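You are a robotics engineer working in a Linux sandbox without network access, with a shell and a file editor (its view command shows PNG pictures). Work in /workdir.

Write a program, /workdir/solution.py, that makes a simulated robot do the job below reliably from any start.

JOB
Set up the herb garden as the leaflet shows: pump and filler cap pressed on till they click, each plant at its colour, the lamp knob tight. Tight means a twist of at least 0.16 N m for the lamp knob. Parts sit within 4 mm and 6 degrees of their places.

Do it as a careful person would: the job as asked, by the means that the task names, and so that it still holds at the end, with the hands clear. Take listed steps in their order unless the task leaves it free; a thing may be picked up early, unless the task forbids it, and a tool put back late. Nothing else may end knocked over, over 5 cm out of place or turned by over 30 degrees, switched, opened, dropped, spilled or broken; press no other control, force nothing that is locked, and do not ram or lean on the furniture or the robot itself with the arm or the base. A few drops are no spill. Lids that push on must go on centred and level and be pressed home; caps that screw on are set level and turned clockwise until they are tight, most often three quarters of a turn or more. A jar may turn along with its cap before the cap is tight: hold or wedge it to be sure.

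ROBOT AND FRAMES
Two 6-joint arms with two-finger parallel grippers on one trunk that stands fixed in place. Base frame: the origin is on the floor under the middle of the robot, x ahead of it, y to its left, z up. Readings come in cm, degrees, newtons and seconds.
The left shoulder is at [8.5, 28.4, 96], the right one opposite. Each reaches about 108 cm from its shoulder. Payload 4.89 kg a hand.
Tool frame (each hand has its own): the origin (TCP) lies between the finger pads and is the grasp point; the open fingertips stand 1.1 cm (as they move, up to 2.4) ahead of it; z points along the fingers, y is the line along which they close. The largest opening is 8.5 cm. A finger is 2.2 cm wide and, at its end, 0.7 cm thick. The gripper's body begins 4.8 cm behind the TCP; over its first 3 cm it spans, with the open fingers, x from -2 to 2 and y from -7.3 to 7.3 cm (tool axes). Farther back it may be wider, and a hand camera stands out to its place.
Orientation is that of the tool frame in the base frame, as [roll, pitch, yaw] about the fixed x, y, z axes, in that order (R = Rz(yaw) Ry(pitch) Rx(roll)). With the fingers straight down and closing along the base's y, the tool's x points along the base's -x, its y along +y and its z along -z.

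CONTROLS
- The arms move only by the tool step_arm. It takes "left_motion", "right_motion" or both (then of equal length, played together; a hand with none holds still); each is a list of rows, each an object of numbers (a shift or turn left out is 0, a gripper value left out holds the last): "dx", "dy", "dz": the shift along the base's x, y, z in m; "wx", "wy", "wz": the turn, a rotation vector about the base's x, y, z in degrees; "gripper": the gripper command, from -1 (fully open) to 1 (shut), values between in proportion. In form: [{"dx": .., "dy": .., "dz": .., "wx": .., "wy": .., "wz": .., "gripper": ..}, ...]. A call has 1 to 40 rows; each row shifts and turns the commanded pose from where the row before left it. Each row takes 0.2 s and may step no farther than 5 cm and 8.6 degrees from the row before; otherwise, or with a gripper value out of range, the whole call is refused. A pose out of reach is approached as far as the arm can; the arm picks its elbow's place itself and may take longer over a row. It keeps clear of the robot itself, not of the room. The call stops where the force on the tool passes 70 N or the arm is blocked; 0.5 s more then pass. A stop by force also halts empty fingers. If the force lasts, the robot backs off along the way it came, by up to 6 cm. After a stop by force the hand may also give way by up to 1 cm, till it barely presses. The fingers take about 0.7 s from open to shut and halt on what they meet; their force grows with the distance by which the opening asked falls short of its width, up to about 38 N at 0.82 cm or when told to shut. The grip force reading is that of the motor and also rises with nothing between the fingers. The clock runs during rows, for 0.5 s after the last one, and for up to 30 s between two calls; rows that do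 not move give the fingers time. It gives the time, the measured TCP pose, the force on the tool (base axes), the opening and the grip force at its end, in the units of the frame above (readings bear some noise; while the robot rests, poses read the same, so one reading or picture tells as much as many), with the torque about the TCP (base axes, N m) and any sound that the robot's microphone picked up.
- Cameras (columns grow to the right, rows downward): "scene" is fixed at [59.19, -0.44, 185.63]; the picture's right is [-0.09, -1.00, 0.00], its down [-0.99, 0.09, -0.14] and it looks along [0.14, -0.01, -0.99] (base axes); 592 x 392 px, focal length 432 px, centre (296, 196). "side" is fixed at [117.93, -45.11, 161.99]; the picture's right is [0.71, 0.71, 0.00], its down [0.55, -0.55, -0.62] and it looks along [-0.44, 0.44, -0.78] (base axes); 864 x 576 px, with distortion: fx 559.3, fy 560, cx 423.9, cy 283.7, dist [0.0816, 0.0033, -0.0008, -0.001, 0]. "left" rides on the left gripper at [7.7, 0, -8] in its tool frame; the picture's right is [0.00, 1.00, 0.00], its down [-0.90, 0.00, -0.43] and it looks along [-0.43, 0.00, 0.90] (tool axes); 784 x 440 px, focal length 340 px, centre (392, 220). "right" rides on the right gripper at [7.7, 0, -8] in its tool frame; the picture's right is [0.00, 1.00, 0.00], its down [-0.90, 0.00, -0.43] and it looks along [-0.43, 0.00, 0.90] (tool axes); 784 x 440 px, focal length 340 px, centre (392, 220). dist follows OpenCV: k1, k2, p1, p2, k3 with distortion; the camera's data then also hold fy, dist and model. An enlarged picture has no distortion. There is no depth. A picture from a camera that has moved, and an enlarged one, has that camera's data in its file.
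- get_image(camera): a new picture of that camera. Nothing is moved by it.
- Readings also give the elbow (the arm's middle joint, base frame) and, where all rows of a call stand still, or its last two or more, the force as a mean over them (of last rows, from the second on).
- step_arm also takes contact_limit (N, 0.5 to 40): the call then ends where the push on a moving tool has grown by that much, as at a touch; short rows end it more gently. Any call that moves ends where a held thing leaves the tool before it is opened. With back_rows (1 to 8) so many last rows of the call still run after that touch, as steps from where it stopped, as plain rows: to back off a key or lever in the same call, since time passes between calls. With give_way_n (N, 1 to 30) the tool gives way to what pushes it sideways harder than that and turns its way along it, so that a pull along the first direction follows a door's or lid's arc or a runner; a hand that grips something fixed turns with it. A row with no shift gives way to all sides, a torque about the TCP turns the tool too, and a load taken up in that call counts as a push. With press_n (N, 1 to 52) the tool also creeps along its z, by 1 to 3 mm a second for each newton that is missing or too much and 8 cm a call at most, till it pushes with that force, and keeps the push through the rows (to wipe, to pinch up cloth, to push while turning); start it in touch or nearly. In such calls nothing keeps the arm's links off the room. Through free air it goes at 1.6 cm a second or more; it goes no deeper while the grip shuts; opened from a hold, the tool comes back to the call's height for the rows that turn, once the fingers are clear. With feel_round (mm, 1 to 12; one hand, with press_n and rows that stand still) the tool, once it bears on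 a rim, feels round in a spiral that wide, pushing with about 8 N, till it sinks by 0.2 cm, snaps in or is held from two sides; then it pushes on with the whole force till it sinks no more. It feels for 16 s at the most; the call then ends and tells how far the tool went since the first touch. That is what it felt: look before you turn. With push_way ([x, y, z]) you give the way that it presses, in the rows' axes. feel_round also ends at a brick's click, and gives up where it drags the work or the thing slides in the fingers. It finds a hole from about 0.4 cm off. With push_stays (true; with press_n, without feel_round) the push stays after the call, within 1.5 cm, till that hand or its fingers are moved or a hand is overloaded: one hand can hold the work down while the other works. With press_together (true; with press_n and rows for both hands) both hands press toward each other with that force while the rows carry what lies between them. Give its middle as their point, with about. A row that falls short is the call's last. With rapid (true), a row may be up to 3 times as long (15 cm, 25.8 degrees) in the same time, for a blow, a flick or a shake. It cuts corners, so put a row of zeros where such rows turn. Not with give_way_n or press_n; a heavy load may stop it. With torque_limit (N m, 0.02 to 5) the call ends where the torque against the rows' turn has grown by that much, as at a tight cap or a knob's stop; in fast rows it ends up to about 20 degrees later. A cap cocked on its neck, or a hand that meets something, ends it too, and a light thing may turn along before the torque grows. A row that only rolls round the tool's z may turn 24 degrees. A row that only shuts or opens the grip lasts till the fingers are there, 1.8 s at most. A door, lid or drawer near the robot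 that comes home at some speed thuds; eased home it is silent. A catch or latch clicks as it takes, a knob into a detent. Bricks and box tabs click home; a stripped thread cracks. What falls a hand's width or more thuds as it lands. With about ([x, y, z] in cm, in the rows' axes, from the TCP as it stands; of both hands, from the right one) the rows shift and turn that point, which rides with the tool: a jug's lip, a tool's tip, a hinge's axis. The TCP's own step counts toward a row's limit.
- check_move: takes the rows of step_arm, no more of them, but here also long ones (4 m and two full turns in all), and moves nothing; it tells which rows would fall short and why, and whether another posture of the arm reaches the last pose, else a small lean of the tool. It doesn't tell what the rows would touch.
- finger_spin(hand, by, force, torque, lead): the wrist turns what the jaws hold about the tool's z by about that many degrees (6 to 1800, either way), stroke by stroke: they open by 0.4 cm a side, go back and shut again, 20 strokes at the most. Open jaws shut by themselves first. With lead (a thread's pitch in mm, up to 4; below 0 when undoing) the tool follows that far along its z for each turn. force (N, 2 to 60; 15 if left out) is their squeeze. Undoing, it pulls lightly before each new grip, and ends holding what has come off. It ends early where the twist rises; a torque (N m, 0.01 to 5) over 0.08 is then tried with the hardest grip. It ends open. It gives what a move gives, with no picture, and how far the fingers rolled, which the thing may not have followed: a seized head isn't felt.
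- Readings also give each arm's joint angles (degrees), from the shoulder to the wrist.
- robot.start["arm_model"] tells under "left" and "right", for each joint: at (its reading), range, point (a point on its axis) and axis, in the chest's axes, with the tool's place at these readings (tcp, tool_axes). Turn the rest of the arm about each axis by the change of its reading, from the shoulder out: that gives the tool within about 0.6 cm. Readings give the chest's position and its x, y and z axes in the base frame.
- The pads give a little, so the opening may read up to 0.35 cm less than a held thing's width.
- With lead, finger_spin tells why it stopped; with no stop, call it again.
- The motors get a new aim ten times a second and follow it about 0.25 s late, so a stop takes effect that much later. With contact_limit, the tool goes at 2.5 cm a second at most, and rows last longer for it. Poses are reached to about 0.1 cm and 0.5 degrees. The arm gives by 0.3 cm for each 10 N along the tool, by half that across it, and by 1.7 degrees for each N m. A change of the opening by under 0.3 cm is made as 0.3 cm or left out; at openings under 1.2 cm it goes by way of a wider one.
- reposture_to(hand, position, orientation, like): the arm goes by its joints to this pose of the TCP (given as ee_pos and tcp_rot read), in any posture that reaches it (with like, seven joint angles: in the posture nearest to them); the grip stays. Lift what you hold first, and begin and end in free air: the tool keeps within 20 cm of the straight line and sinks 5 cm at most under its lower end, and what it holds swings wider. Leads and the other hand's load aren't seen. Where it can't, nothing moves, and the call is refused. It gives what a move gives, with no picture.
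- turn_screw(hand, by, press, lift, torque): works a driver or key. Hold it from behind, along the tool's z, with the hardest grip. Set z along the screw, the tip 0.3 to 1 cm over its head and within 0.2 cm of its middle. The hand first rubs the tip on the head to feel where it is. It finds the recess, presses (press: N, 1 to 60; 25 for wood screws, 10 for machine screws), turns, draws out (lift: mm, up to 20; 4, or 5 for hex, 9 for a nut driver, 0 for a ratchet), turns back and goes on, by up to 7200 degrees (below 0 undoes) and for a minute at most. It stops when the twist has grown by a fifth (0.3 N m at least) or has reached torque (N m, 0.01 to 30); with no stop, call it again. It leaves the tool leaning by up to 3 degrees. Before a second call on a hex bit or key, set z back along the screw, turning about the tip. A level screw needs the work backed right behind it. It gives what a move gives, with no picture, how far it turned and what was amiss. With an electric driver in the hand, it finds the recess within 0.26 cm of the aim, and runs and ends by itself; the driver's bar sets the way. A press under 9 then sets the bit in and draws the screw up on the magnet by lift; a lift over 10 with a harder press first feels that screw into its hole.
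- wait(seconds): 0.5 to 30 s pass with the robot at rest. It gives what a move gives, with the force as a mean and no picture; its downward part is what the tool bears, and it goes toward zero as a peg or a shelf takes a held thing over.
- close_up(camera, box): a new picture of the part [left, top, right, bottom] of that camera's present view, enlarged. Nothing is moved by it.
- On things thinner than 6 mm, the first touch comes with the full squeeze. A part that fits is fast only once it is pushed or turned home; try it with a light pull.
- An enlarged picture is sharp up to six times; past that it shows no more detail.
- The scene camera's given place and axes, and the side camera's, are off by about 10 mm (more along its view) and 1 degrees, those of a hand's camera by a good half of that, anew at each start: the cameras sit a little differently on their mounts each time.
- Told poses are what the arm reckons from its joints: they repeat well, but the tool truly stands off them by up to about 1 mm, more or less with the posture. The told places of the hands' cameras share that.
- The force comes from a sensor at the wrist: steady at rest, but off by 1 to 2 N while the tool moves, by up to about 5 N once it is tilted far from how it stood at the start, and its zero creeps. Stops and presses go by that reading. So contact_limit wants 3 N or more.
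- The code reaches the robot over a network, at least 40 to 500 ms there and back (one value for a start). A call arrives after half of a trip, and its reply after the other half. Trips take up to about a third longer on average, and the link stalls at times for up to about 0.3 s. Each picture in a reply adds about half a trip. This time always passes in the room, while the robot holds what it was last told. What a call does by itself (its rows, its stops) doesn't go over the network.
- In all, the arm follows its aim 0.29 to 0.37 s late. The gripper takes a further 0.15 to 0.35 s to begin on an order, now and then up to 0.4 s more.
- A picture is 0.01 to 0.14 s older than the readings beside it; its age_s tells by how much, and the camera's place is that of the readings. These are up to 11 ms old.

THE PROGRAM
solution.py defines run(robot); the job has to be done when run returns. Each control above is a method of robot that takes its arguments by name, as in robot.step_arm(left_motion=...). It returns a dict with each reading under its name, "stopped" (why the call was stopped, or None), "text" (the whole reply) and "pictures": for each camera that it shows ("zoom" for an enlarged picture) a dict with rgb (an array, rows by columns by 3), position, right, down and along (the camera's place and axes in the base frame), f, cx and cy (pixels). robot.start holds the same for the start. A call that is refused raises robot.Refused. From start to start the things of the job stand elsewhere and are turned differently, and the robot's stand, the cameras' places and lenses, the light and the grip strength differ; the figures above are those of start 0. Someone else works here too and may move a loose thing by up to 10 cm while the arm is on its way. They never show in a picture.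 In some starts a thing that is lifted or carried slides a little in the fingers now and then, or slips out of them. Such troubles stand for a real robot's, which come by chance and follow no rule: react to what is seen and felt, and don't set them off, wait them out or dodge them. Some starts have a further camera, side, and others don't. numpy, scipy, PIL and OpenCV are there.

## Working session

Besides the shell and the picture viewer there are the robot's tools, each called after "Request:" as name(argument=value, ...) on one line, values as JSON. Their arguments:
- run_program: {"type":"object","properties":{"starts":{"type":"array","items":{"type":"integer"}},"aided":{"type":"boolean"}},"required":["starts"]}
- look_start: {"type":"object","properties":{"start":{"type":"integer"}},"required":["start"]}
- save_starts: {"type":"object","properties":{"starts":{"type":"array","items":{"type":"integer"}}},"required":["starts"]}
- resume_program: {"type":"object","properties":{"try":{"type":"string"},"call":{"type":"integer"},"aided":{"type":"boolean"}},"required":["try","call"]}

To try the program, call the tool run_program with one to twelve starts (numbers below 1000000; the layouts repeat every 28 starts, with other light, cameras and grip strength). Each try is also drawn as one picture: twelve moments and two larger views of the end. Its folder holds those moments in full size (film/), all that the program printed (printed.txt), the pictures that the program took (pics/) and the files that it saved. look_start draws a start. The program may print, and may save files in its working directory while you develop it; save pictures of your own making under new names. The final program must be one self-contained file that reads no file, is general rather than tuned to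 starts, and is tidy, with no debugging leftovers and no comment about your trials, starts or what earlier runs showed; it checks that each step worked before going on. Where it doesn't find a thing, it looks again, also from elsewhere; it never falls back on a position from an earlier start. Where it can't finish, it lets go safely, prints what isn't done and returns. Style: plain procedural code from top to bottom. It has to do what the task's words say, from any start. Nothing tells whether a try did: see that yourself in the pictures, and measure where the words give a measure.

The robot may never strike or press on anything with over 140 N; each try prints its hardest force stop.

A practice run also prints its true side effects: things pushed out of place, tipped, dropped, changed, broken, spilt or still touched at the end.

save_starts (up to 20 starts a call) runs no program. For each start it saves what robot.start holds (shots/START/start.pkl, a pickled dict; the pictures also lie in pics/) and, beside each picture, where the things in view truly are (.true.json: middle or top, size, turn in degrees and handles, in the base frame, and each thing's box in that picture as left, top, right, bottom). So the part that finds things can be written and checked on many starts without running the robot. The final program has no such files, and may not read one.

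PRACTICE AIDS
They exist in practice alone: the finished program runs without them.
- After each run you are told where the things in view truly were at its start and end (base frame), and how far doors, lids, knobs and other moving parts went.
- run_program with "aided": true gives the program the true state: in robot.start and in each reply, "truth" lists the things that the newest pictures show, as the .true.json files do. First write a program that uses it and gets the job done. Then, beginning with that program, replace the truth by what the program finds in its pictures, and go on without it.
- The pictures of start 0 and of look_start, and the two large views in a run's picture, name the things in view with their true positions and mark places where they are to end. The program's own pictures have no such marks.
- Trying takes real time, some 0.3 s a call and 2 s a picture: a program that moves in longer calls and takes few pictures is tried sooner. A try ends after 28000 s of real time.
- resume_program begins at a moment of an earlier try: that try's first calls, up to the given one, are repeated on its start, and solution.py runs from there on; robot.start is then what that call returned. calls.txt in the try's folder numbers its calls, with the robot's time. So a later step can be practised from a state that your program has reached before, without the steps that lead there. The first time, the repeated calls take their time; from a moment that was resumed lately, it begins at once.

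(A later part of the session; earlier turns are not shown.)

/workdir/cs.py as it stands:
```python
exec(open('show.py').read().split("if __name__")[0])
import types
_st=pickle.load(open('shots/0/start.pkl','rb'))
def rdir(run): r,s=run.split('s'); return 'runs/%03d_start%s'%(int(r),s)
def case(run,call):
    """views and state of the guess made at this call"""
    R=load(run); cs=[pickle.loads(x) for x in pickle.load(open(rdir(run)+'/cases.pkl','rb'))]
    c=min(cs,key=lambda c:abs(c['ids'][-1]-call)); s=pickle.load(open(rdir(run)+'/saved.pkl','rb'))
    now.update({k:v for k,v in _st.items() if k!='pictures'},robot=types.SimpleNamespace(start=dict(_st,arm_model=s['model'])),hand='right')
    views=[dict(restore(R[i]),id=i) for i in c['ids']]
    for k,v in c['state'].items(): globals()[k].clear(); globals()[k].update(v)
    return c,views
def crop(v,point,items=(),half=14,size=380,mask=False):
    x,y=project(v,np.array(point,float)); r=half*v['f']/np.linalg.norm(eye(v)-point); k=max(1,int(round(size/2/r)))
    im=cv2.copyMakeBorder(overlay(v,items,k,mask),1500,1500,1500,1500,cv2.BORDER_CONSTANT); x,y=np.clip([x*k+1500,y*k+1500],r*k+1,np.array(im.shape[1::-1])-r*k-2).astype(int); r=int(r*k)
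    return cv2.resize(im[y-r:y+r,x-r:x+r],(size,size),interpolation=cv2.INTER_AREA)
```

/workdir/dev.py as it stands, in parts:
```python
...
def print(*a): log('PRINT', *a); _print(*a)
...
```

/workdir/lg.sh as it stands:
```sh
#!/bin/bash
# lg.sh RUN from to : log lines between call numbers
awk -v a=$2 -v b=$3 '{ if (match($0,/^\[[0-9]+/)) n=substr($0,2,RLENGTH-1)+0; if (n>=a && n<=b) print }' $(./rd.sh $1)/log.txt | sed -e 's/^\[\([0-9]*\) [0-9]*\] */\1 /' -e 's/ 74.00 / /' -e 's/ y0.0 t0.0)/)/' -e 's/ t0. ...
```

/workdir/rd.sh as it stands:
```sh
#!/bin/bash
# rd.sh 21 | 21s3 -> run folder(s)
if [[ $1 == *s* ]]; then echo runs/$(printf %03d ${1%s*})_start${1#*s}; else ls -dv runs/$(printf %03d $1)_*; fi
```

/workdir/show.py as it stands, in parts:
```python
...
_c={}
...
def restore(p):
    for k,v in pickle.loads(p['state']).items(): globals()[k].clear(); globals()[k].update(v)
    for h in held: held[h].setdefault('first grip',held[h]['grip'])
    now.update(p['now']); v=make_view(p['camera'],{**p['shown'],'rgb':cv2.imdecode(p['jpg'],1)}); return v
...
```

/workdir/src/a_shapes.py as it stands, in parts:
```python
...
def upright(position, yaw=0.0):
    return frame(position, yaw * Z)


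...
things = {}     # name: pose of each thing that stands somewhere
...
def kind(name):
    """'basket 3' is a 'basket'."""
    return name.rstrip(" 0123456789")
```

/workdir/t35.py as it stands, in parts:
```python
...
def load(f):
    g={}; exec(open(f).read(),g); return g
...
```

Request:
run_program(starts=[19,26,8,2,12,23], aided=true)

```text
start 19: the program ran to its end; ended at 409 s after 85 calls; force stops 0; side effects: none; picture: runs/059_start19/film.png
truly, at the start (base frame, cm): garden tank middle [89.6, 5.6, 78.1], turned -84.0 degrees; planting deck middle [70.5, 4.4, 75.1], turned -90.0 degrees; grow basket middle [69.8, 44.3, 76.9], turned -77.0 degrees; purple basil seedling middle [95.7, 42.4, 78.8], turned -73.0 degrees; grow basket middle [71.2, 38.2, 76.9], turned -77.0 degrees; purple basil seedling middle [93.5, 28.7, 78.8], turned -23.0 degrees; grow basket middle [72.7, 32.2, 76.9], turned -77.0 degrees; rosemary seedling middle [99.4, 30.5, 79.9], turned 27.0 degrees; grow basket middle [75.9, 45.7, 76.9], turned -77.0 degrees; rosemary seedling middle [91.7, 34.6, 79.9], turned 77.0 degrees; grow basket middle [77.3, 39.6, 76.9], turned -77.0 degrees; seed plug middle [89.8, 40.5, 77.2], turned 127.0 degrees; grow basket middle [78.7, 33.6, 76.9], turned -77.0 degrees; seed plug middle [97.6, 36.4, 77.2], turned 177.0 degrees; clear dome middle [98.3, -17.1, 75.8], turned -85.0 degrees; clear dome middle [91.9, -18.2, 75.8], turned -82.0 degrees
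truly, at the end (base frame, cm): garden tank middle [89.6, 5.6, 78.1], turned -84.0 degrees; planting deck middle [70.5, 4.4, 75.1], turned -90.0 degrees; grow basket middle [69.8, 44.3, 76.9], turned -77.0 degrees; purple basil seedling middle [95.7, 42.4, 78.8], turned -73.0 degrees; grow basket middle [71.2, 38.2, 76.9], turned -77.0 degrees; purple basil seedling middle [93.5, 28.7, 78.8], turned -23.0 degrees; grow basket middle [72.7, 32.2, 76.9], turned -77.0 degrees; rosemary seedling middle [99.4, 30.5, 79.9], turned 27.0 degrees; grow basket middle [75.9, 45.7, 76.9], turned -77.0 degrees; rosemary seedling middle [91.7, 34.6, 79.9], turned 77.0 degrees; grow basket middle [77.3, 39.6, 76.9], turned -77.0 degrees; seed plug middle [89.8, 40.5, 77.2], turned 127.0 degrees; grow basket middle [78.7, 33.6, 76.9], turned -77.0 degrees; seed plug middle [97.6, 36.4, 77.2], turned 177.0 degrees; clear dome middle [98.3, -17.1, 75.8], turned -85.0 degrees; clear dome middle [91.9, -18.2, 75.8], turned -82.0 degrees
pump: dropped for practice
pump: it was not found again
pump: enough
pump: enough
pump: enough
pump: enough
pump: enough
pump: enough
Stopped: the pump could not be put in its place. Not done: the pump, the deck, bringing the tank within reach, the filler cap.

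start 26: the program ran to its end; ended at 949 s after 310 calls; force stops 0; side effects: none; picture: runs/059_start26/film.png
truly, at the start (base frame, cm): garden tank middle [90.7, 5.1, 78.1], turned -83.0 degrees; planting deck middle [71.9, 1.0, 75.1], turned -90.0 degrees; grow basket middle [65.3, 37.0, 76.9], turned -86.0 degrees; purple basil seedling middle [92.7, 40.8, 78.8], turned -88.0 degrees; grow basket middle [65.7, 30.8, 76.9], turned -86.0 degrees; purple basil seedling middle [87.0, 28.1, 78.8], turned -38.0 degrees; grow basket middle [66.1, 24.6, 76.9], turned -86.0 degrees; rosemary seedling middle [93.2, 28.4, 79.9], turned 12.0 degrees; grow basket middle [71.5, 37.4, 76.9], turned -86.0 degrees; rosemary seedling middle [86.8, 34.3, 79.9], turned 62.0 degrees; grow basket middle [71.9, 31.2, 76.9], turned -86.0 degrees; seed plug middle [86.5, 40.5, 77.2], turned 112.0 degrees; grow basket middle [72.3, 25.0, 76.9], turned -86.0 degrees; seed plug middle [93.0, 34.6, 77.2], turned 162.0 degrees; clear dome middle [101.2, -16.3, 75.8], turned -76.0 degrees; clear dome middle [95.9, -25.3, 75.8], turned -116.0 degrees
truly, at the end (base frame, cm): garden tank middle [74.9, -2.4, 78.1], turned -90.0 degrees; planting deck middle [73.3, -2.3, 82.5], turned -90.0 degrees; grow basket middle [65.3, 37.0, 76.9], turned -86.0 degrees; purple basil seedling middle [92.7, 40.8, 78.8], turned -88.0 degrees; grow basket middle [65.7, 30.8, 76.9], turned -86.0 degrees; purple basil seedling middle [87.0, 28.1, 78.8], turned -38.0 degrees; grow basket middle [66.1, 24.6, 76.9], turned -86.0 degrees; rosemary seedling middle [93.2, 28.4, 79.9], turned 12.0 degrees; grow basket middle [71.5, 37.4, 76.9], turned -86.0 degrees; rosemary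 seedling middle [86.8, 34.3, 79.9], turned 62.0 degrees; grow basket middle [71.9, 31.2, 76.9], turned -86.0 degrees; seed plug middle [86.5, 40.5, 77.2], turned 112.0 degrees; grow basket middle [72.3, 25.0, 76.9], turned -86.0 degrees; seed plug middle [93.0, 34.6, 77.2], turned 162.0 degrees; clear dome middle [101.2, -16.3, 75.8], turned -76.0 degrees; clear dome middle [95.9, -25.3, 75.8], turned -116.0 degrees
pump: dropped for practice
deck: dropped for practice
cap: dropped for practice
cap: it did not click
cap: it did not click
cap: it did not click
cap: it did not click
cap: it did not click
cap: it did not click
cap: it did not click
Stopped: the cap could not be put in its place. Not done: the filler cap.

start 8: the program ran to its end; ended at 488 s after 99 calls; force stops 0; side effects: none; picture: runs/059_start8/film.png
truly, at the start (base frame, cm): garden tank middle [91.3, 5.0, 78.1], turned -85.0 degrees; planting deck middle [68.1, 3.9, 75.1], turned -90.0 degrees; grow basket middle [66.5, 42.7, 76.9], turned -91.0 degrees; purple basil seedling middle [92.9, 40.1, 78.8], turned -106.0 degrees; grow basket middle [66.4, 36.5, 76.9], turned -91.0 degrees; purple basil seedling middle [83.5, 30.0, 78.8], turned -56.0 degrees; grow basket middle [66.2, 30.3, 76.9], turned -91.0 degrees; rosemary seedling middle [89.4, 28.2, 79.9], turned -6.0 degrees; grow basket middle [72.7, 42.6, 76.9], turned -91.0 degrees; rosemary seedling middle [85.2, 35.9, 79.9], turned 44.0 degrees; grow basket middle [72.6, 36.4, 76.9], turned -91.0 degrees; seed plug middle [87.0, 41.9, 77.2], turned 94.0 degrees; grow basket middle [72.4, 30.2, 76.9], turned -91.0 degrees; seed plug middle [91.2, 34.2, 77.2], turned 144.0 degrees; clear dome middle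 [91.1, -18.3, 75.8], turned -109.0 degrees; clear dome middle [95.8, -27.5, 75.8], turned -103.0 degrees
truly, at the end (base frame, cm): garden tank middle [91.3, 5.0, 78.1], turned -85.0 degrees; planting deck middle [68.1, 3.9, 75.1], turned -90.0 degrees; grow basket middle [66.5, 42.7, 76.9], turned -91.0 degrees; purple basil seedling middle [92.9, 40.1, 78.8], turned -106.0 degrees; grow basket middle [66.4, 36.5, 76.9], turned -91.0 degrees; purple basil seedling middle [83.5, 30.0, 78.8], turned -56.0 degrees; grow basket middle [66.2, 30.3, 76.9], turned -91.0 degrees; rosemary seedling middle [89.4, 28.2, 79.9], turned -6.0 degrees; grow basket middle [72.7, 42.6, 76.9], turned -91.0 degrees; rosemary seedling middle [85.2, 35.9, 79.9], turned 44.0 degrees; grow basket middle [72.6, 36.4, 76.9], turned -91.0 degrees; seed plug middle [87.0, 41.9, 77.2], turned 94.0 degrees; grow basket middle [72.4, 30.2, 76.9], turned -91.0 degrees; seed plug middle [91.2, 34.2, 77.2], turned 144.0 degrees; clear dome middle [91.1, -18.3, 75.8], turned -109.0 degrees; clear dome middle [95.8, -27.5, 75.8], turned -103.0 degrees
pump: dropped for practice
pump: it was slid into the open
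pump: it was not found again
pump: enough
pump: enough
pump: enough
pump: enough
pump: enough
Stopped: the pump could not be put in its place. Not done: the pump, the deck, bringing the tank within reach, the filler cap.

start 2: the program ran to its end; ended at 762 s after 232 calls; force stops 0; side effects: none; picture: runs/059_start2/film.png
truly, at the start (base frame, cm): garden tank middle [91.6, 5.2, 78.1], turned -92.0 degrees; planting deck middle [68.8, 3.2, 75.1], turned -88.0 degrees; grow basket middle [70.3, 45.0, 76.9], turned -88.0 degrees; purple basil seedling middle [93.0, 42.9, 78.8], turned -83.0 degrees; grow basket middle [70.5, 38.8, 76.9], turned -88.0 degrees; purple basil seedling middle [88.2, 29.9, 78.8], turned -33.0 degrees; grow basket middle [70.8, 32.6, 76.9], turned -88.0 degrees; rosemary seedling middle [94.4, 30.6, 79.9], turned 17.0 degrees; grow basket middle [76.4, 45.2, 76.9], turned -88.0 degrees; rosemary seedling middle [87.5, 36.1, 79.9], turned 67.0 degrees; grow basket middle [76.7, 39.1, 76.9], turned -88.0 degrees; seed plug middle [86.8, 42.2, 77.2], turned 117.0 degrees; grow basket middle [77.0, 32.9, 76.9], turned -88.0 degrees; seed plug middle [93.7, 36.8, 77.2], turned 167.0 degrees; clear dome middle [93.7, -18.9, 75.8], turned -106.0 degrees; clear dome middle [91.8, -29.5, 75.8], turned -91.0 degrees
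truly, at the end (base frame, cm): garden tank middle [72.1, 2.5, 78.1], turned -90.0 degrees; planting deck middle [70.4, 2.5, 82.5], turned -90.0 degrees; grow basket middle [70.3, 45.0, 76.9], turned -88.0 degrees; purple basil seedling middle [93.0, 42.9, 78.8], turned -83.0 degrees; grow basket middle [70.5, 38.8, 76.9], turned -88.0 degrees; purple basil seedling middle [88.2, 29.9, 78.8], turned -33.0 degrees; grow basket middle [70.8, 32.6, 76.9], turned -88.0 degrees; rosemary seedling middle [94.4, 30.6, 79.9], turned 17.0 degrees; grow basket middle [76.4, 45.2, 76.9], turned -88.0 degrees; rosemary seedling middle [87.5, 36.1, 79.9], turned 67.0 degrees; grow basket middle [76.7, 39.1, 76.9], turned -88.0 degrees; seed plug middle [86.8, 42.2, 77.2], turned 117.0 degrees; grow basket middle [77.0, 32.9, 76.9], turned -88.0 degrees; seed plug middle [93.7, 36.8, 77.2], turned 167.0 degrees; clear dome middle [93.7, -18.9, 75.8], turned -106.0 degrees; clear dome middle [91.8, -29.5, 75.8], turned -91.0 degrees
pump: dropped for practice
deck: dropped for practice
cap: dropped for practice
cap: the fingers did not close on the cap
cap: the right hand has no room or reach to grip the cap
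cap: it slipped out of the fingers
The herb garden is set up.

start 12: the program ran to its end; ended at 566 s after 182 calls; force stops 0; side effects: none; picture: runs/059_start12/film.png
truly, at the start (base frame, cm): garden tank middle [91.9, 3.5, 78.1], turned -94.0 degrees; planting deck middle [70.5, 6.7, 75.1], turned -93.0 degrees; grow basket middle [70.5, 45.2, 76.9], turned -81.0 degrees; purple basil seedling middle [93.9, 44.0, 78.8], turned -77.0 degrees; grow basket middle [71.5, 39.1, 76.9], turned -81.0 degrees; purple basil seedling middle [90.7, 30.5, 78.8], turned -27.0 degrees; grow basket middle [72.5, 32.9, 76.9], turned -81.0 degrees; rosemary seedling middle [96.7, 31.9, 79.9], turned 23.0 degrees; grow basket middle [76.6, 46.2, 76.9], turned -81.0 degrees; rosemary seedling middle [89.3, 36.5, 79.9], turned 73.0 degrees; grow basket middle [77.6, 40.0, 76.9], turned -81.0 degrees; seed plug middle [87.9, 42.6, 77.2], turned 123.0 degrees; grow basket middle [78.6, 33.9, 76.9], turned -81.0 degrees; seed plug middle [95.3, 37.9, 77.2], turned 173.0 degrees; clear dome middle [97.2, -18.8, 75.8], turned -72.0 degrees; clear dome middle [92.2, -26.2, 75.8], turned -90.0 degrees
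truly, at the end (base frame, cm): garden tank middle [72.9, 2.0, 78.1], turned -90.0 degrees; planting deck middle [71.2, 1.9, 82.5], turned -90.0 degrees; grow basket middle [70.5, 45.2, 76.9], turned -81.0 degrees; purple basil seedling middle [93.9, 44.0, 78.8], turned -77.0 degrees; grow basket middle [71.5, 39.1, 76.9], turned -81.0 degrees; purple basil seedling middle [90.7, 30.5, 78.8], turned -27.0 degrees; grow basket middle [72.5, 32.9, 76.9], turned -81.0 degrees; rosemary seedling middle [96.7, 31.9, 79.9], turned 23.0 degrees; grow basket middle [76.6, 46.2, 76.9], turned -81.0 degrees; rosemary seedling middle [89.3, 36.5, 79.9], turned 73.0 degrees; grow basket middle [77.6, 40.0, 76.9], turned -81.0 degrees; seed plug middle [87.9, 42.6, 77.2], turned 123.0 degrees; grow basket middle [78.6, 33.9, 76.9], turned -81.0 degrees; seed plug middle [95.3, 37.9, 77.2], turned 173.0 degrees; clear dome middle [97.2, -18.8, 75.8], turned -72.0 degrees; clear dome middle [92.2, -26.2, 75.8], turned -90.0 degrees
pump: dropped for practice
deck: dropped for practice
cap: dropped for practice
The herb garden is set up.

start 23: the program ran to its end; ended at 459 s after 157 calls; force stops 0; side effects: none; picture: runs/059_start23/film.png
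truly, at the start (base frame, cm): garden tank middle [89.0, 3.1, 78.1], turned -92.0 degrees; planting deck middle [70.4, 3.4, 75.1], turned -92.0 degrees; grow basket middle [68.8, 39.2, 76.9], turned -88.0 degrees; purple basil seedling middle [91.7, 38.8, 78.8], turned -98.0 degrees; grow basket middle [69.1, 33.0, 76.9], turned -88.0 degrees; purple basil seedling middle [83.8, 27.4, 78.8], turned -48.0 degrees; grow basket middle [69.3, 26.8, 76.9], turned -88.0 degrees; rosemary seedling middle [90.0, 26.5, 79.9], turned 2.0 degrees; grow basket middle [75.0, 39.4, 76.9], turned -88.0 degrees; rosemary seedling middle [84.7, 33.5, 79.9], turned 52.0 degrees; grow basket middle [75.2, 33.2, 76.9], turned -88.0 degrees; seed plug middle [85.5, 39.6, 77.2], turned 102.0 degrees; grow basket middle [75.5, 27.0, 76.9], turned -88.0 degrees; seed plug middle [90.8, 32.6, 77.2], turned 152.0 degrees; clear dome middle [97.1, -18.1, 75.8], turned -87.0 degrees; clear dome middle [97.6, -26.4, 75.8], turned -98.0 degrees
truly, at the end (base frame, cm): garden tank middle [73.3, 1.3, 78.1], turned -90.0 degrees; planting deck middle [71.6, 1.2, 82.5], turned -90.0 degrees; grow basket middle [68.8, 39.2, 76.9], turned -88.0 degrees; purple basil seedling middle [91.7, 38.8, 78.8], turned -98.0 degrees; grow basket middle [69.1, 33.0, 76.9], turned -88.0 degrees; purple basil seedling middle [83.8, 27.4, 78.8], turned -48.0 degrees; grow basket middle [69.3, 26.8, 76.9], turned -88.0 degrees; rosemary seedling middle [90.0, 26.5, 79.9], turned 2.0 degrees; grow basket middle [75.0, 39.4, 76.9], turned -88.0 degrees; rosemary seedling middle [84.7, 33.5, 79.9], turned 52.0 degrees; grow basket middle [75.2, 33.2, 76.9], turned -88.0 degrees; seed plug middle [85.5, 39.6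, 77.2], turned 102.0 degrees; grow basket middle [75.5, 27.0, 76.9], turned -88.0 degrees; seed plug middle [90.8, 32.6, 77.2], turned 152.0 degrees; clear dome middle [97.1, -18.1, 75.8], turned -87.0 degrees; clear dome middle [97.6, -26.4, 75.8], turned -98.0 degrees
pump: dropped for practice
deck: dropped for practice
cap: dropped for practice
The herb garden is set up.
```

```bash
cd /workdir; for r in 59s19 59s8 59s26 59s2; do grep -E "DROP|GUESS|FALLEN|PRINT" $(./rd.sh $r)/log.txt | grep -v enough | cut -c1-170; echo; done; ./lg.sh 59s8 60 72 | grep -v fit
```

```text
[49 202] DROP pump row 8 of 15
[50 203] PRINT pump: dropped for practice
[59 506] GUESS 294s 0.80 tank 83.6 5.7 76.5 t140 | 0.79 tank 83.7 5.8 75.9 t141 | 0.78 tank 83.6 5.7 76.4 t141
[65 732] GUESS 210s 0.64 tank 83.6 5.9 75.9 t141 | 0.54 tank 83.4 5.7 76.5 t139 | 0.50 tank 86.5 6.1 76.8 t0
[65 732] FALLEN pump False tank mid 83.6 5.9 75.9 tilt 141 floor 74.3
[84 1059] PRINT pump: it was not found again
[84 1059] PRINT Stopped: the pump could not be put in its place. Not done: the pump, the deck, bringing the tank within reach, the filler cap.

[49 202] DROP pump row 7 of 15
[50 203] PRINT pump: dropped for practice
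[59 501] GUESS 288s 1.36 tank 88.5 -6.5 76.7 t88 | 1.34 tank 88.5 -6.5 76.7 t88 | 1.28 tank 88.5 -6.5 76.7 t88
[59 501] FALLEN pump True tank mid 88.5 -6.5 76.7 tilt 88 floor 74.3
[65 525] PRINT pump: it was slid into the open
[72 693] GUESS 154s 0.68 tank 86.3 -6.9 76.6 t91 | 0.67 tank 86.3 -6.8 76.6 t90 | 0.67 tank 86.5 -7.2 76.1 t90
[72 693] FALLEN pump False tank mid 86.3 -6.9 76.6 tilt 91 floor 74.3
[80 867] GUESS 121s 0.56 tank 89.7 4.6 77.3 t0 | 0.39 None 75.5 -30.6 75.6 t141 | 0.36 tank 74.0 -31.1 77.3 t0
[80 867] FALLEN pump False tank mid 89.7 4.6 77.3 tilt 0 floor 74.8
[98 1114] PRINT pump: it was not found again
[98 1114] PRINT Stopped: the pump could not be put in its place. Not done: the pump, the deck, bringing the tank within reach, the filler cap.

[49 197] DROP pump row 4 of 14
[50 198] PRINT pump: dropped for practice
[59 506] GUESS 276s 1.77 None 82.9 -15.6 76.5 t0 | 1.77 None 82.9 -15.6 76.5 t0 | 1.77 None 82.9 -15.6 76.5 t0
[59 506] FALLEN pump True None mid 82.9 -15.6 76.5 tilt 0 floor 74.0
[85 548] DROP deck row 9 of 15
[86 550] PRINT deck: dropped for practice
[95 722] GUESS 149s 1.67 None 82.1 2.5 74.4 t0 | 1.67 None 82.1 2.5 74.4 t0 | 1.67 None 82.1 2.5 74.4 t0
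[95 722] FALLEN deck True None mid 82.1 2.5 74.4 tilt 0 floor 74.0
[138 813] DROP cap row 8 of 14
[139 814] PRINT cap: dropped for practice
[148 902] GUESS 72s 1.35 None 82.5 -15.4 74.8 t0 | 1.35 None 82.5 -15.4 74.8 t0 | 1.34 None 82.5 -15.4 74.8 t0
[148 902] FALLEN cap True None mid 82.5 -15.4 74.8 tilt 0 floor 74.0
[161 940] PRINT cap: it did not click
[199 1024] PRINT cap: it did not click
[207 1048] PRINT cap: it did not click
[249 1128] PRINT cap: it did not click
[257 1150] PRINT cap: it did not click
[295 1222] PRINT cap: it did not click
[303 1247] PRINT cap: it did not click
[303 1247] PRINT Stopped: the cap could not be put in its place. Not done: the filler cap.

[49 194] DROP pump row 2 of 14
[50 195] PRINT pump: dropped for practice
[59 496] GUESS 293s 1.76 None 85.5 -15.7 76.5 t0 | 1.76 None 85.5 -15.7 76.5 t0 | 1.76 None 85.5 -15.7 76.5 t0
[59 496] FALLEN pump True None mid 85.5 -15.7 76.5 tilt 0 floor 74.0
[85 537] DROP deck row 1 of 14
[86 538] PRINT deck: dropped for practice
[95 676] GUESS 125s 1.76 None 68.8 3.3 74.4 t0 | 1.76 None 68.8 3.3 74.4 t0 | 1.76 None 68.8 3.3 74.4 t0
[95 676] FALLEN deck True None mid 68.8 3.3 74.4 tilt 0 floor 74.0
[137 770] DROP cap row 12 of 18
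[138 771] PRINT cap: dropped for practice
[147 854] GUESS 70s 1.82 deck 75.3 -7.8 82.7 t180 | 1.82 deck 75.3 -7.8 82.7 t180 | 1.82 deck 75.3 -7.8 82.7 t180
[147 854] FALLEN cap True deck mid 75.3 -7.8 82.7 tilt 180 floor 82.0
[170 962] PRINT cap: the fingers did not close on the cap
[178 984] PRINT cap: the right hand has no room or reach to grip the cap
[191 1030] PRINT cap: it slipped out of the fingers
[200 1085] GUESS 44s 1.82 None 81.8 -9.3 74.7 t180 | 1.81 None 81.8 -9.3 74.7 t180 | 1.81 None 81.9 -9.3 74.7 t180
[200 1085] FALLEN cap True None mid 81.8 -9.3 74.7 tilt 180 floor 74.0
[231 1163] PRINT The herb garden is set up.

60 . 1 l 42.97 31.49 104.15 y0.2 l0.1 F 0.4 0.5 -0.1 M -0.06 0.08 -0.01 w 0.0  
61 . 14 r 42.98 -31.60 103.95 y0.3 l0.1 F 1.0 1.3 -0.4 M -0.17 0.15 0.01 w 8.53  
62 . 18 l 87.77 -3.88 89.04 y-74.9 l19.9 F -0.4 0.5 0.3 M -0.05 -0.06 -0.01 w 0.0  
63 . 39 l 88.45 -6.56 80.93 y-74.9 l19.7 F -0.5 0.6 0.3 M -0.09 -0.05 -0.01 w 0.0 {'contact_limit': 3} STOP 38 (left) as much as was asked; the comman
64 . 16 l 89.95 -0.70 80.88 y-74.8 l19.7 F -0.5 -0.1 -0.1 M 0.03 -0.07 0.01 w 0.0 {'contact_limit': 12} 
65 . 6 l 89.17 1.85 88.32 y-74.8 l19.7 F -0.4 0.2 -0.3 M -0.02 -0.05 -0.01 w 0.0  
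65 PRINT pump: it was slid into the open
66 . 1 l 89.22 1.90 88.39 y-74.9 l20.0 F -0.3 -0.3 -0.2 M 0.03 -0.06 -0.02 w 8.48  
67 . 6 l 87.98 3.55 96.57 y-75.1 l10.1 F 0.3 0.2 0.6 M -0.01 0.05 -0.05 w 8.48  
68 SEARCH pump reach 3.5 s0.00 (84.09 -7.97)
68 SEARCH pump reach 13 s0.19 (74.84 -6.35)
69 . 14 l 83.29 -2.48 96.57 y-0.3 l9.6 F 0.5 0.3 0.3 M -0.04 0.09 -0.03 w 8.48  
70 SEARCH pump reach 3.5 s0.15 (86.97 -7.60)
70 SEARCH pump reach 13 s0.01 (74.72 -15.10)
71 . 9 l 82.63 -6.24 95.91 y28.5 l15.1 F 0.5 0.6 -0.2 M -0.07 0.08 -0.03 w 8.48  
72 SEARCH pump reach 3.5 s0.15 (87.09 -7.60)
72 SEARCH pump reach 13 s0.03 (93.97 -9.60)
72 GUESS 154s 0.68 tank 86.3 -6.9 76.6 t91 | 0.67 tank 86.3 -6.8 76.6 t90 | 0.67 tank 86.5 -7.2 76.1 t90
72 FALLEN pump False tank mid 86.3 -6.9 76.6 tilt 91 floor 74.3
```

```bash
cd /workdir && cat > t48.py <<'EOF'
exec(open('cs.py').read())
ims=[]
for a in sys.argv[1].split(','):
    run,call=a.split(':')[0],int(a.split(':')[1])
    c,views=case(run,call); name=c['name']; R=load(run)
    st=pickle.loads(R[min(k for k in R if k>c['ids'][-1])]['state']) if max(R)>c['ids'][-1] else pickle.loads(pickle.load(open(rdir(run)+'/saved.pkl','rb'))['end'][1])
    P=st['things'].get(name,upright(c['spot']))
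    row=[crop(v,c['spot']+2*Z,[(kind(name),P,0)],half=14,size=330) for v in views]
    im=np.vstack(row); cv2.putText(im,a,(5,18),0,.6,(255,255,0),2); ims.append(im); _c.clear()
cv2.imwrite('v/a.png',np.hstack(ims))
EOF
python3 t48.py 59s19:59,59s19:65,59s8:59,59s8:75,59s26:140
```

```text
(no output)
```

View /workdir/v/a.png

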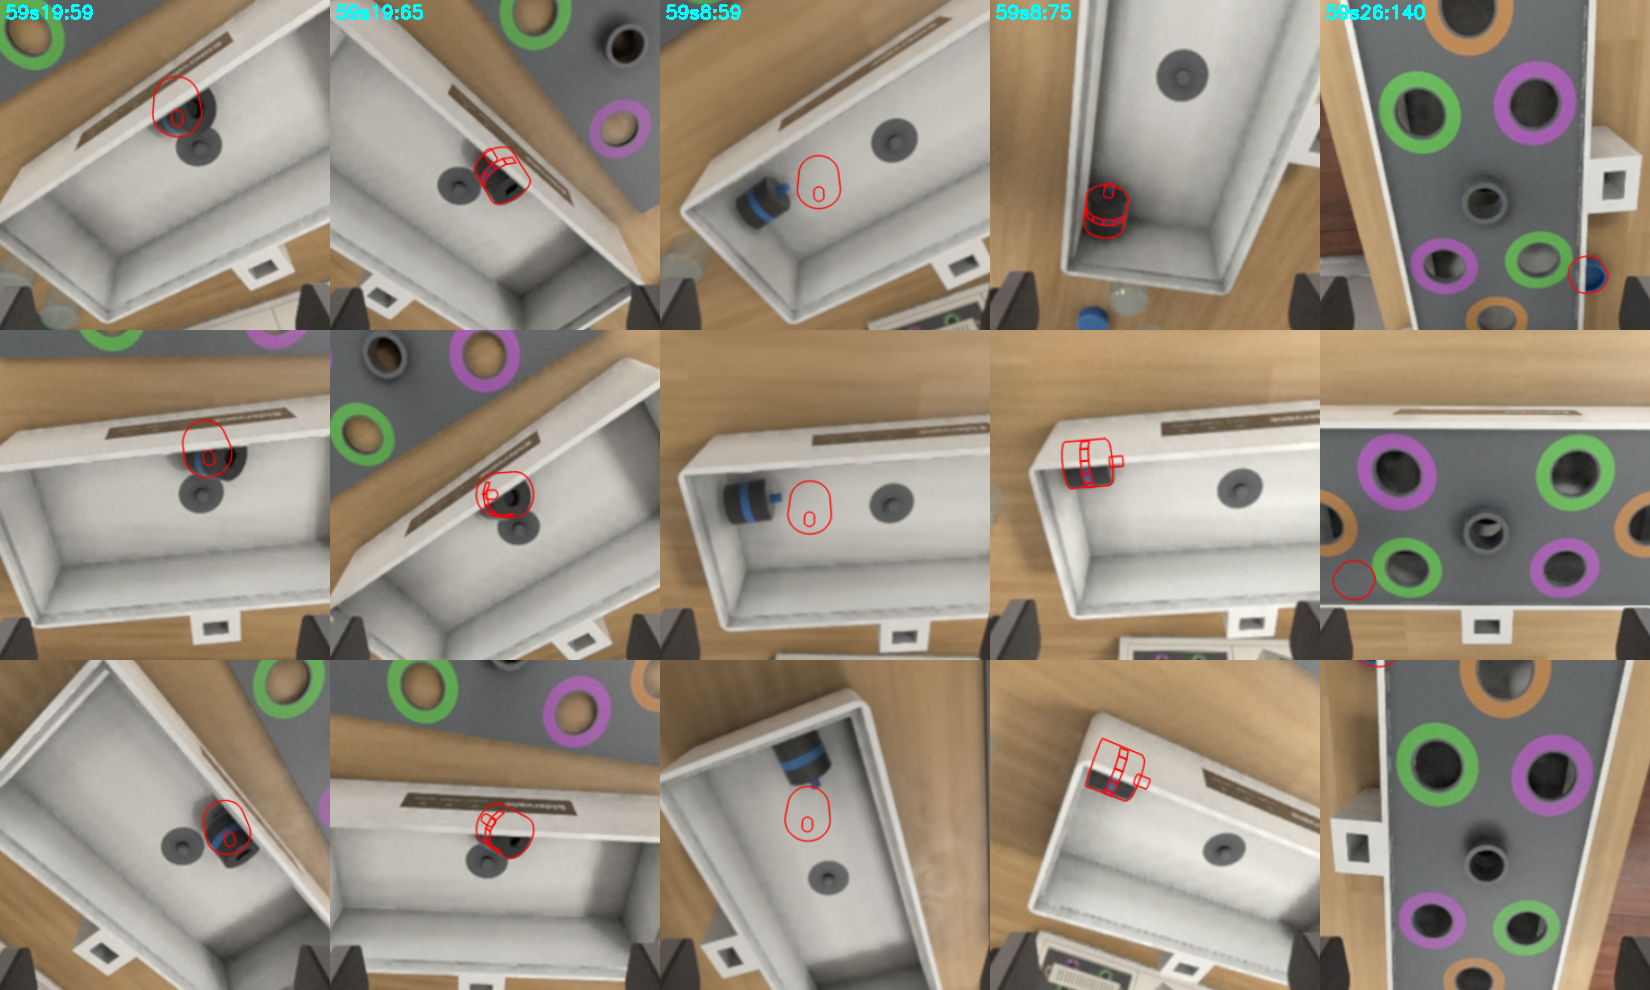

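```bash
cd /workdir && ./lg.sh 59s26 148 161 | cut -c1-140 | tail -22; cat > t49.py <<'EOF'
exec(open('cs.py').read())
c,views=case('59s26',148); p=np.array([82.5,-15.4,74.8])
R=load('59s26')
vs=views+[dict(restore(R[i]),id=i) for i in R if 148<i<161]
cv2.imwrite('v/a.png',np.hstack([crop(v,p if v['id']<156 else things['deck'][:3,3]+5*Z,[],half=5,size=300) for v in vs])); print([v['id'] for v in vs])
EOF
python3 t49.py
```

```text
150 . 17 r 82.42 -15.47 84.60 y0.2 l0.1 F 0.3 -0.6 0.4 M 0.08 0.05 -0.02 w 5.08  
151 fit cap  (82.47 -15.47 y-0.1) q0.23 d 0.00 -0.05 0.00
151 SEARCH cap reach 3.5 s0.04 (86.09 -15.55 y-0.1)
151 fit cap  (86.09 -15.55 y-0.1) q0.00 d 0.00 0.00 0.00
151 fit cap  (82.47 -15.47 y-0.1) q0.23 d 0.00 -0.05 0.00
151 SEARCH cap reach 13 s0.09 (83.84 -16.30 y-0.1)
151 fit cap  (82.53 -16.34 y-0.1) q0.15 d -1.32 -0.04 0.00
152 . 4 r 82.51 -15.44 81.54 y0.2 l0.1 F 0.1 -0.5 0.1 M 0.09 0.03 0.00 w 5.08  
153 . 19 r 82.53 -15.43 76.65 y-0.3 l0.1 F 0.7 -0.6 -0.2 M 0.09 0.13 0.00 w 5.08 {'contact_limit': 7} 
154 . 1 r 82.54 -15.42 76.66 y-0.3 l0.1 F 0.2 0.0 0.0 M 0.01 0.05 0.01 w 3.67  
154 HOLD cap 82.54 -15.42 76.59 y-0 l0 slack 11.5 w 3.67
155 . 2 r 82.51 -15.44 77.80 y-0.3 l0.2 F 0.0 -0.3 -0.7 M 0.05 0.01 -0.02 w 3.67  
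156 . 12 r 73.29 -2.37 88.55 y-0.3 l0.2 F 0.1 -0.6 -0.8 M 0.10 0.03 -0.02 w 3.67  
157 fit cap  (73.21 -2.36 85.89 y-0.3 t0.2) q0.92 d -0.01 0.00 0.00
157 grip 0.08 0.00 2.59 part (73.21 -2.36 85.89 y-0.3 t0.2)
157 fit deck  (73.20 -2.44 81.40 y-0.3) q1.00 d -0.02 -0.05 0.00
158 . 3 r 73.29 -2.46 87.12 y-0.3 l0.4 F 0.3 -0.4 0.3 M 0.06 0.06 -0.01 w 3.67  
159 . 24 r 73.30 -2.45 86.25 y-0.3 l0.1 F 0.3 -0.7 0.3 M 0.12 0.03 0.00 w 3.67 {'contact_limit': 6} STOP 12 (right) as much as was asked; th
159 lower: high by 1.19
160 . 10 r 73.31 -2.49 86.24 y-1.3 l0.4 F -0.3 2.1 7.4 M 0.10 -0.02 -0.02 w 3.67 {'press_n': 38, 'feel_round': 4} the right tool went since 
161 . 4 r 73.28 -2.63 86.88 y-0.5 l0.3 F -0.2 -0.6 -0.3 M 0.10 -0.03 -0.03 w 3.67  
161 PRINT cap: it did not click
[144, 146, 148, 151, 157]
```

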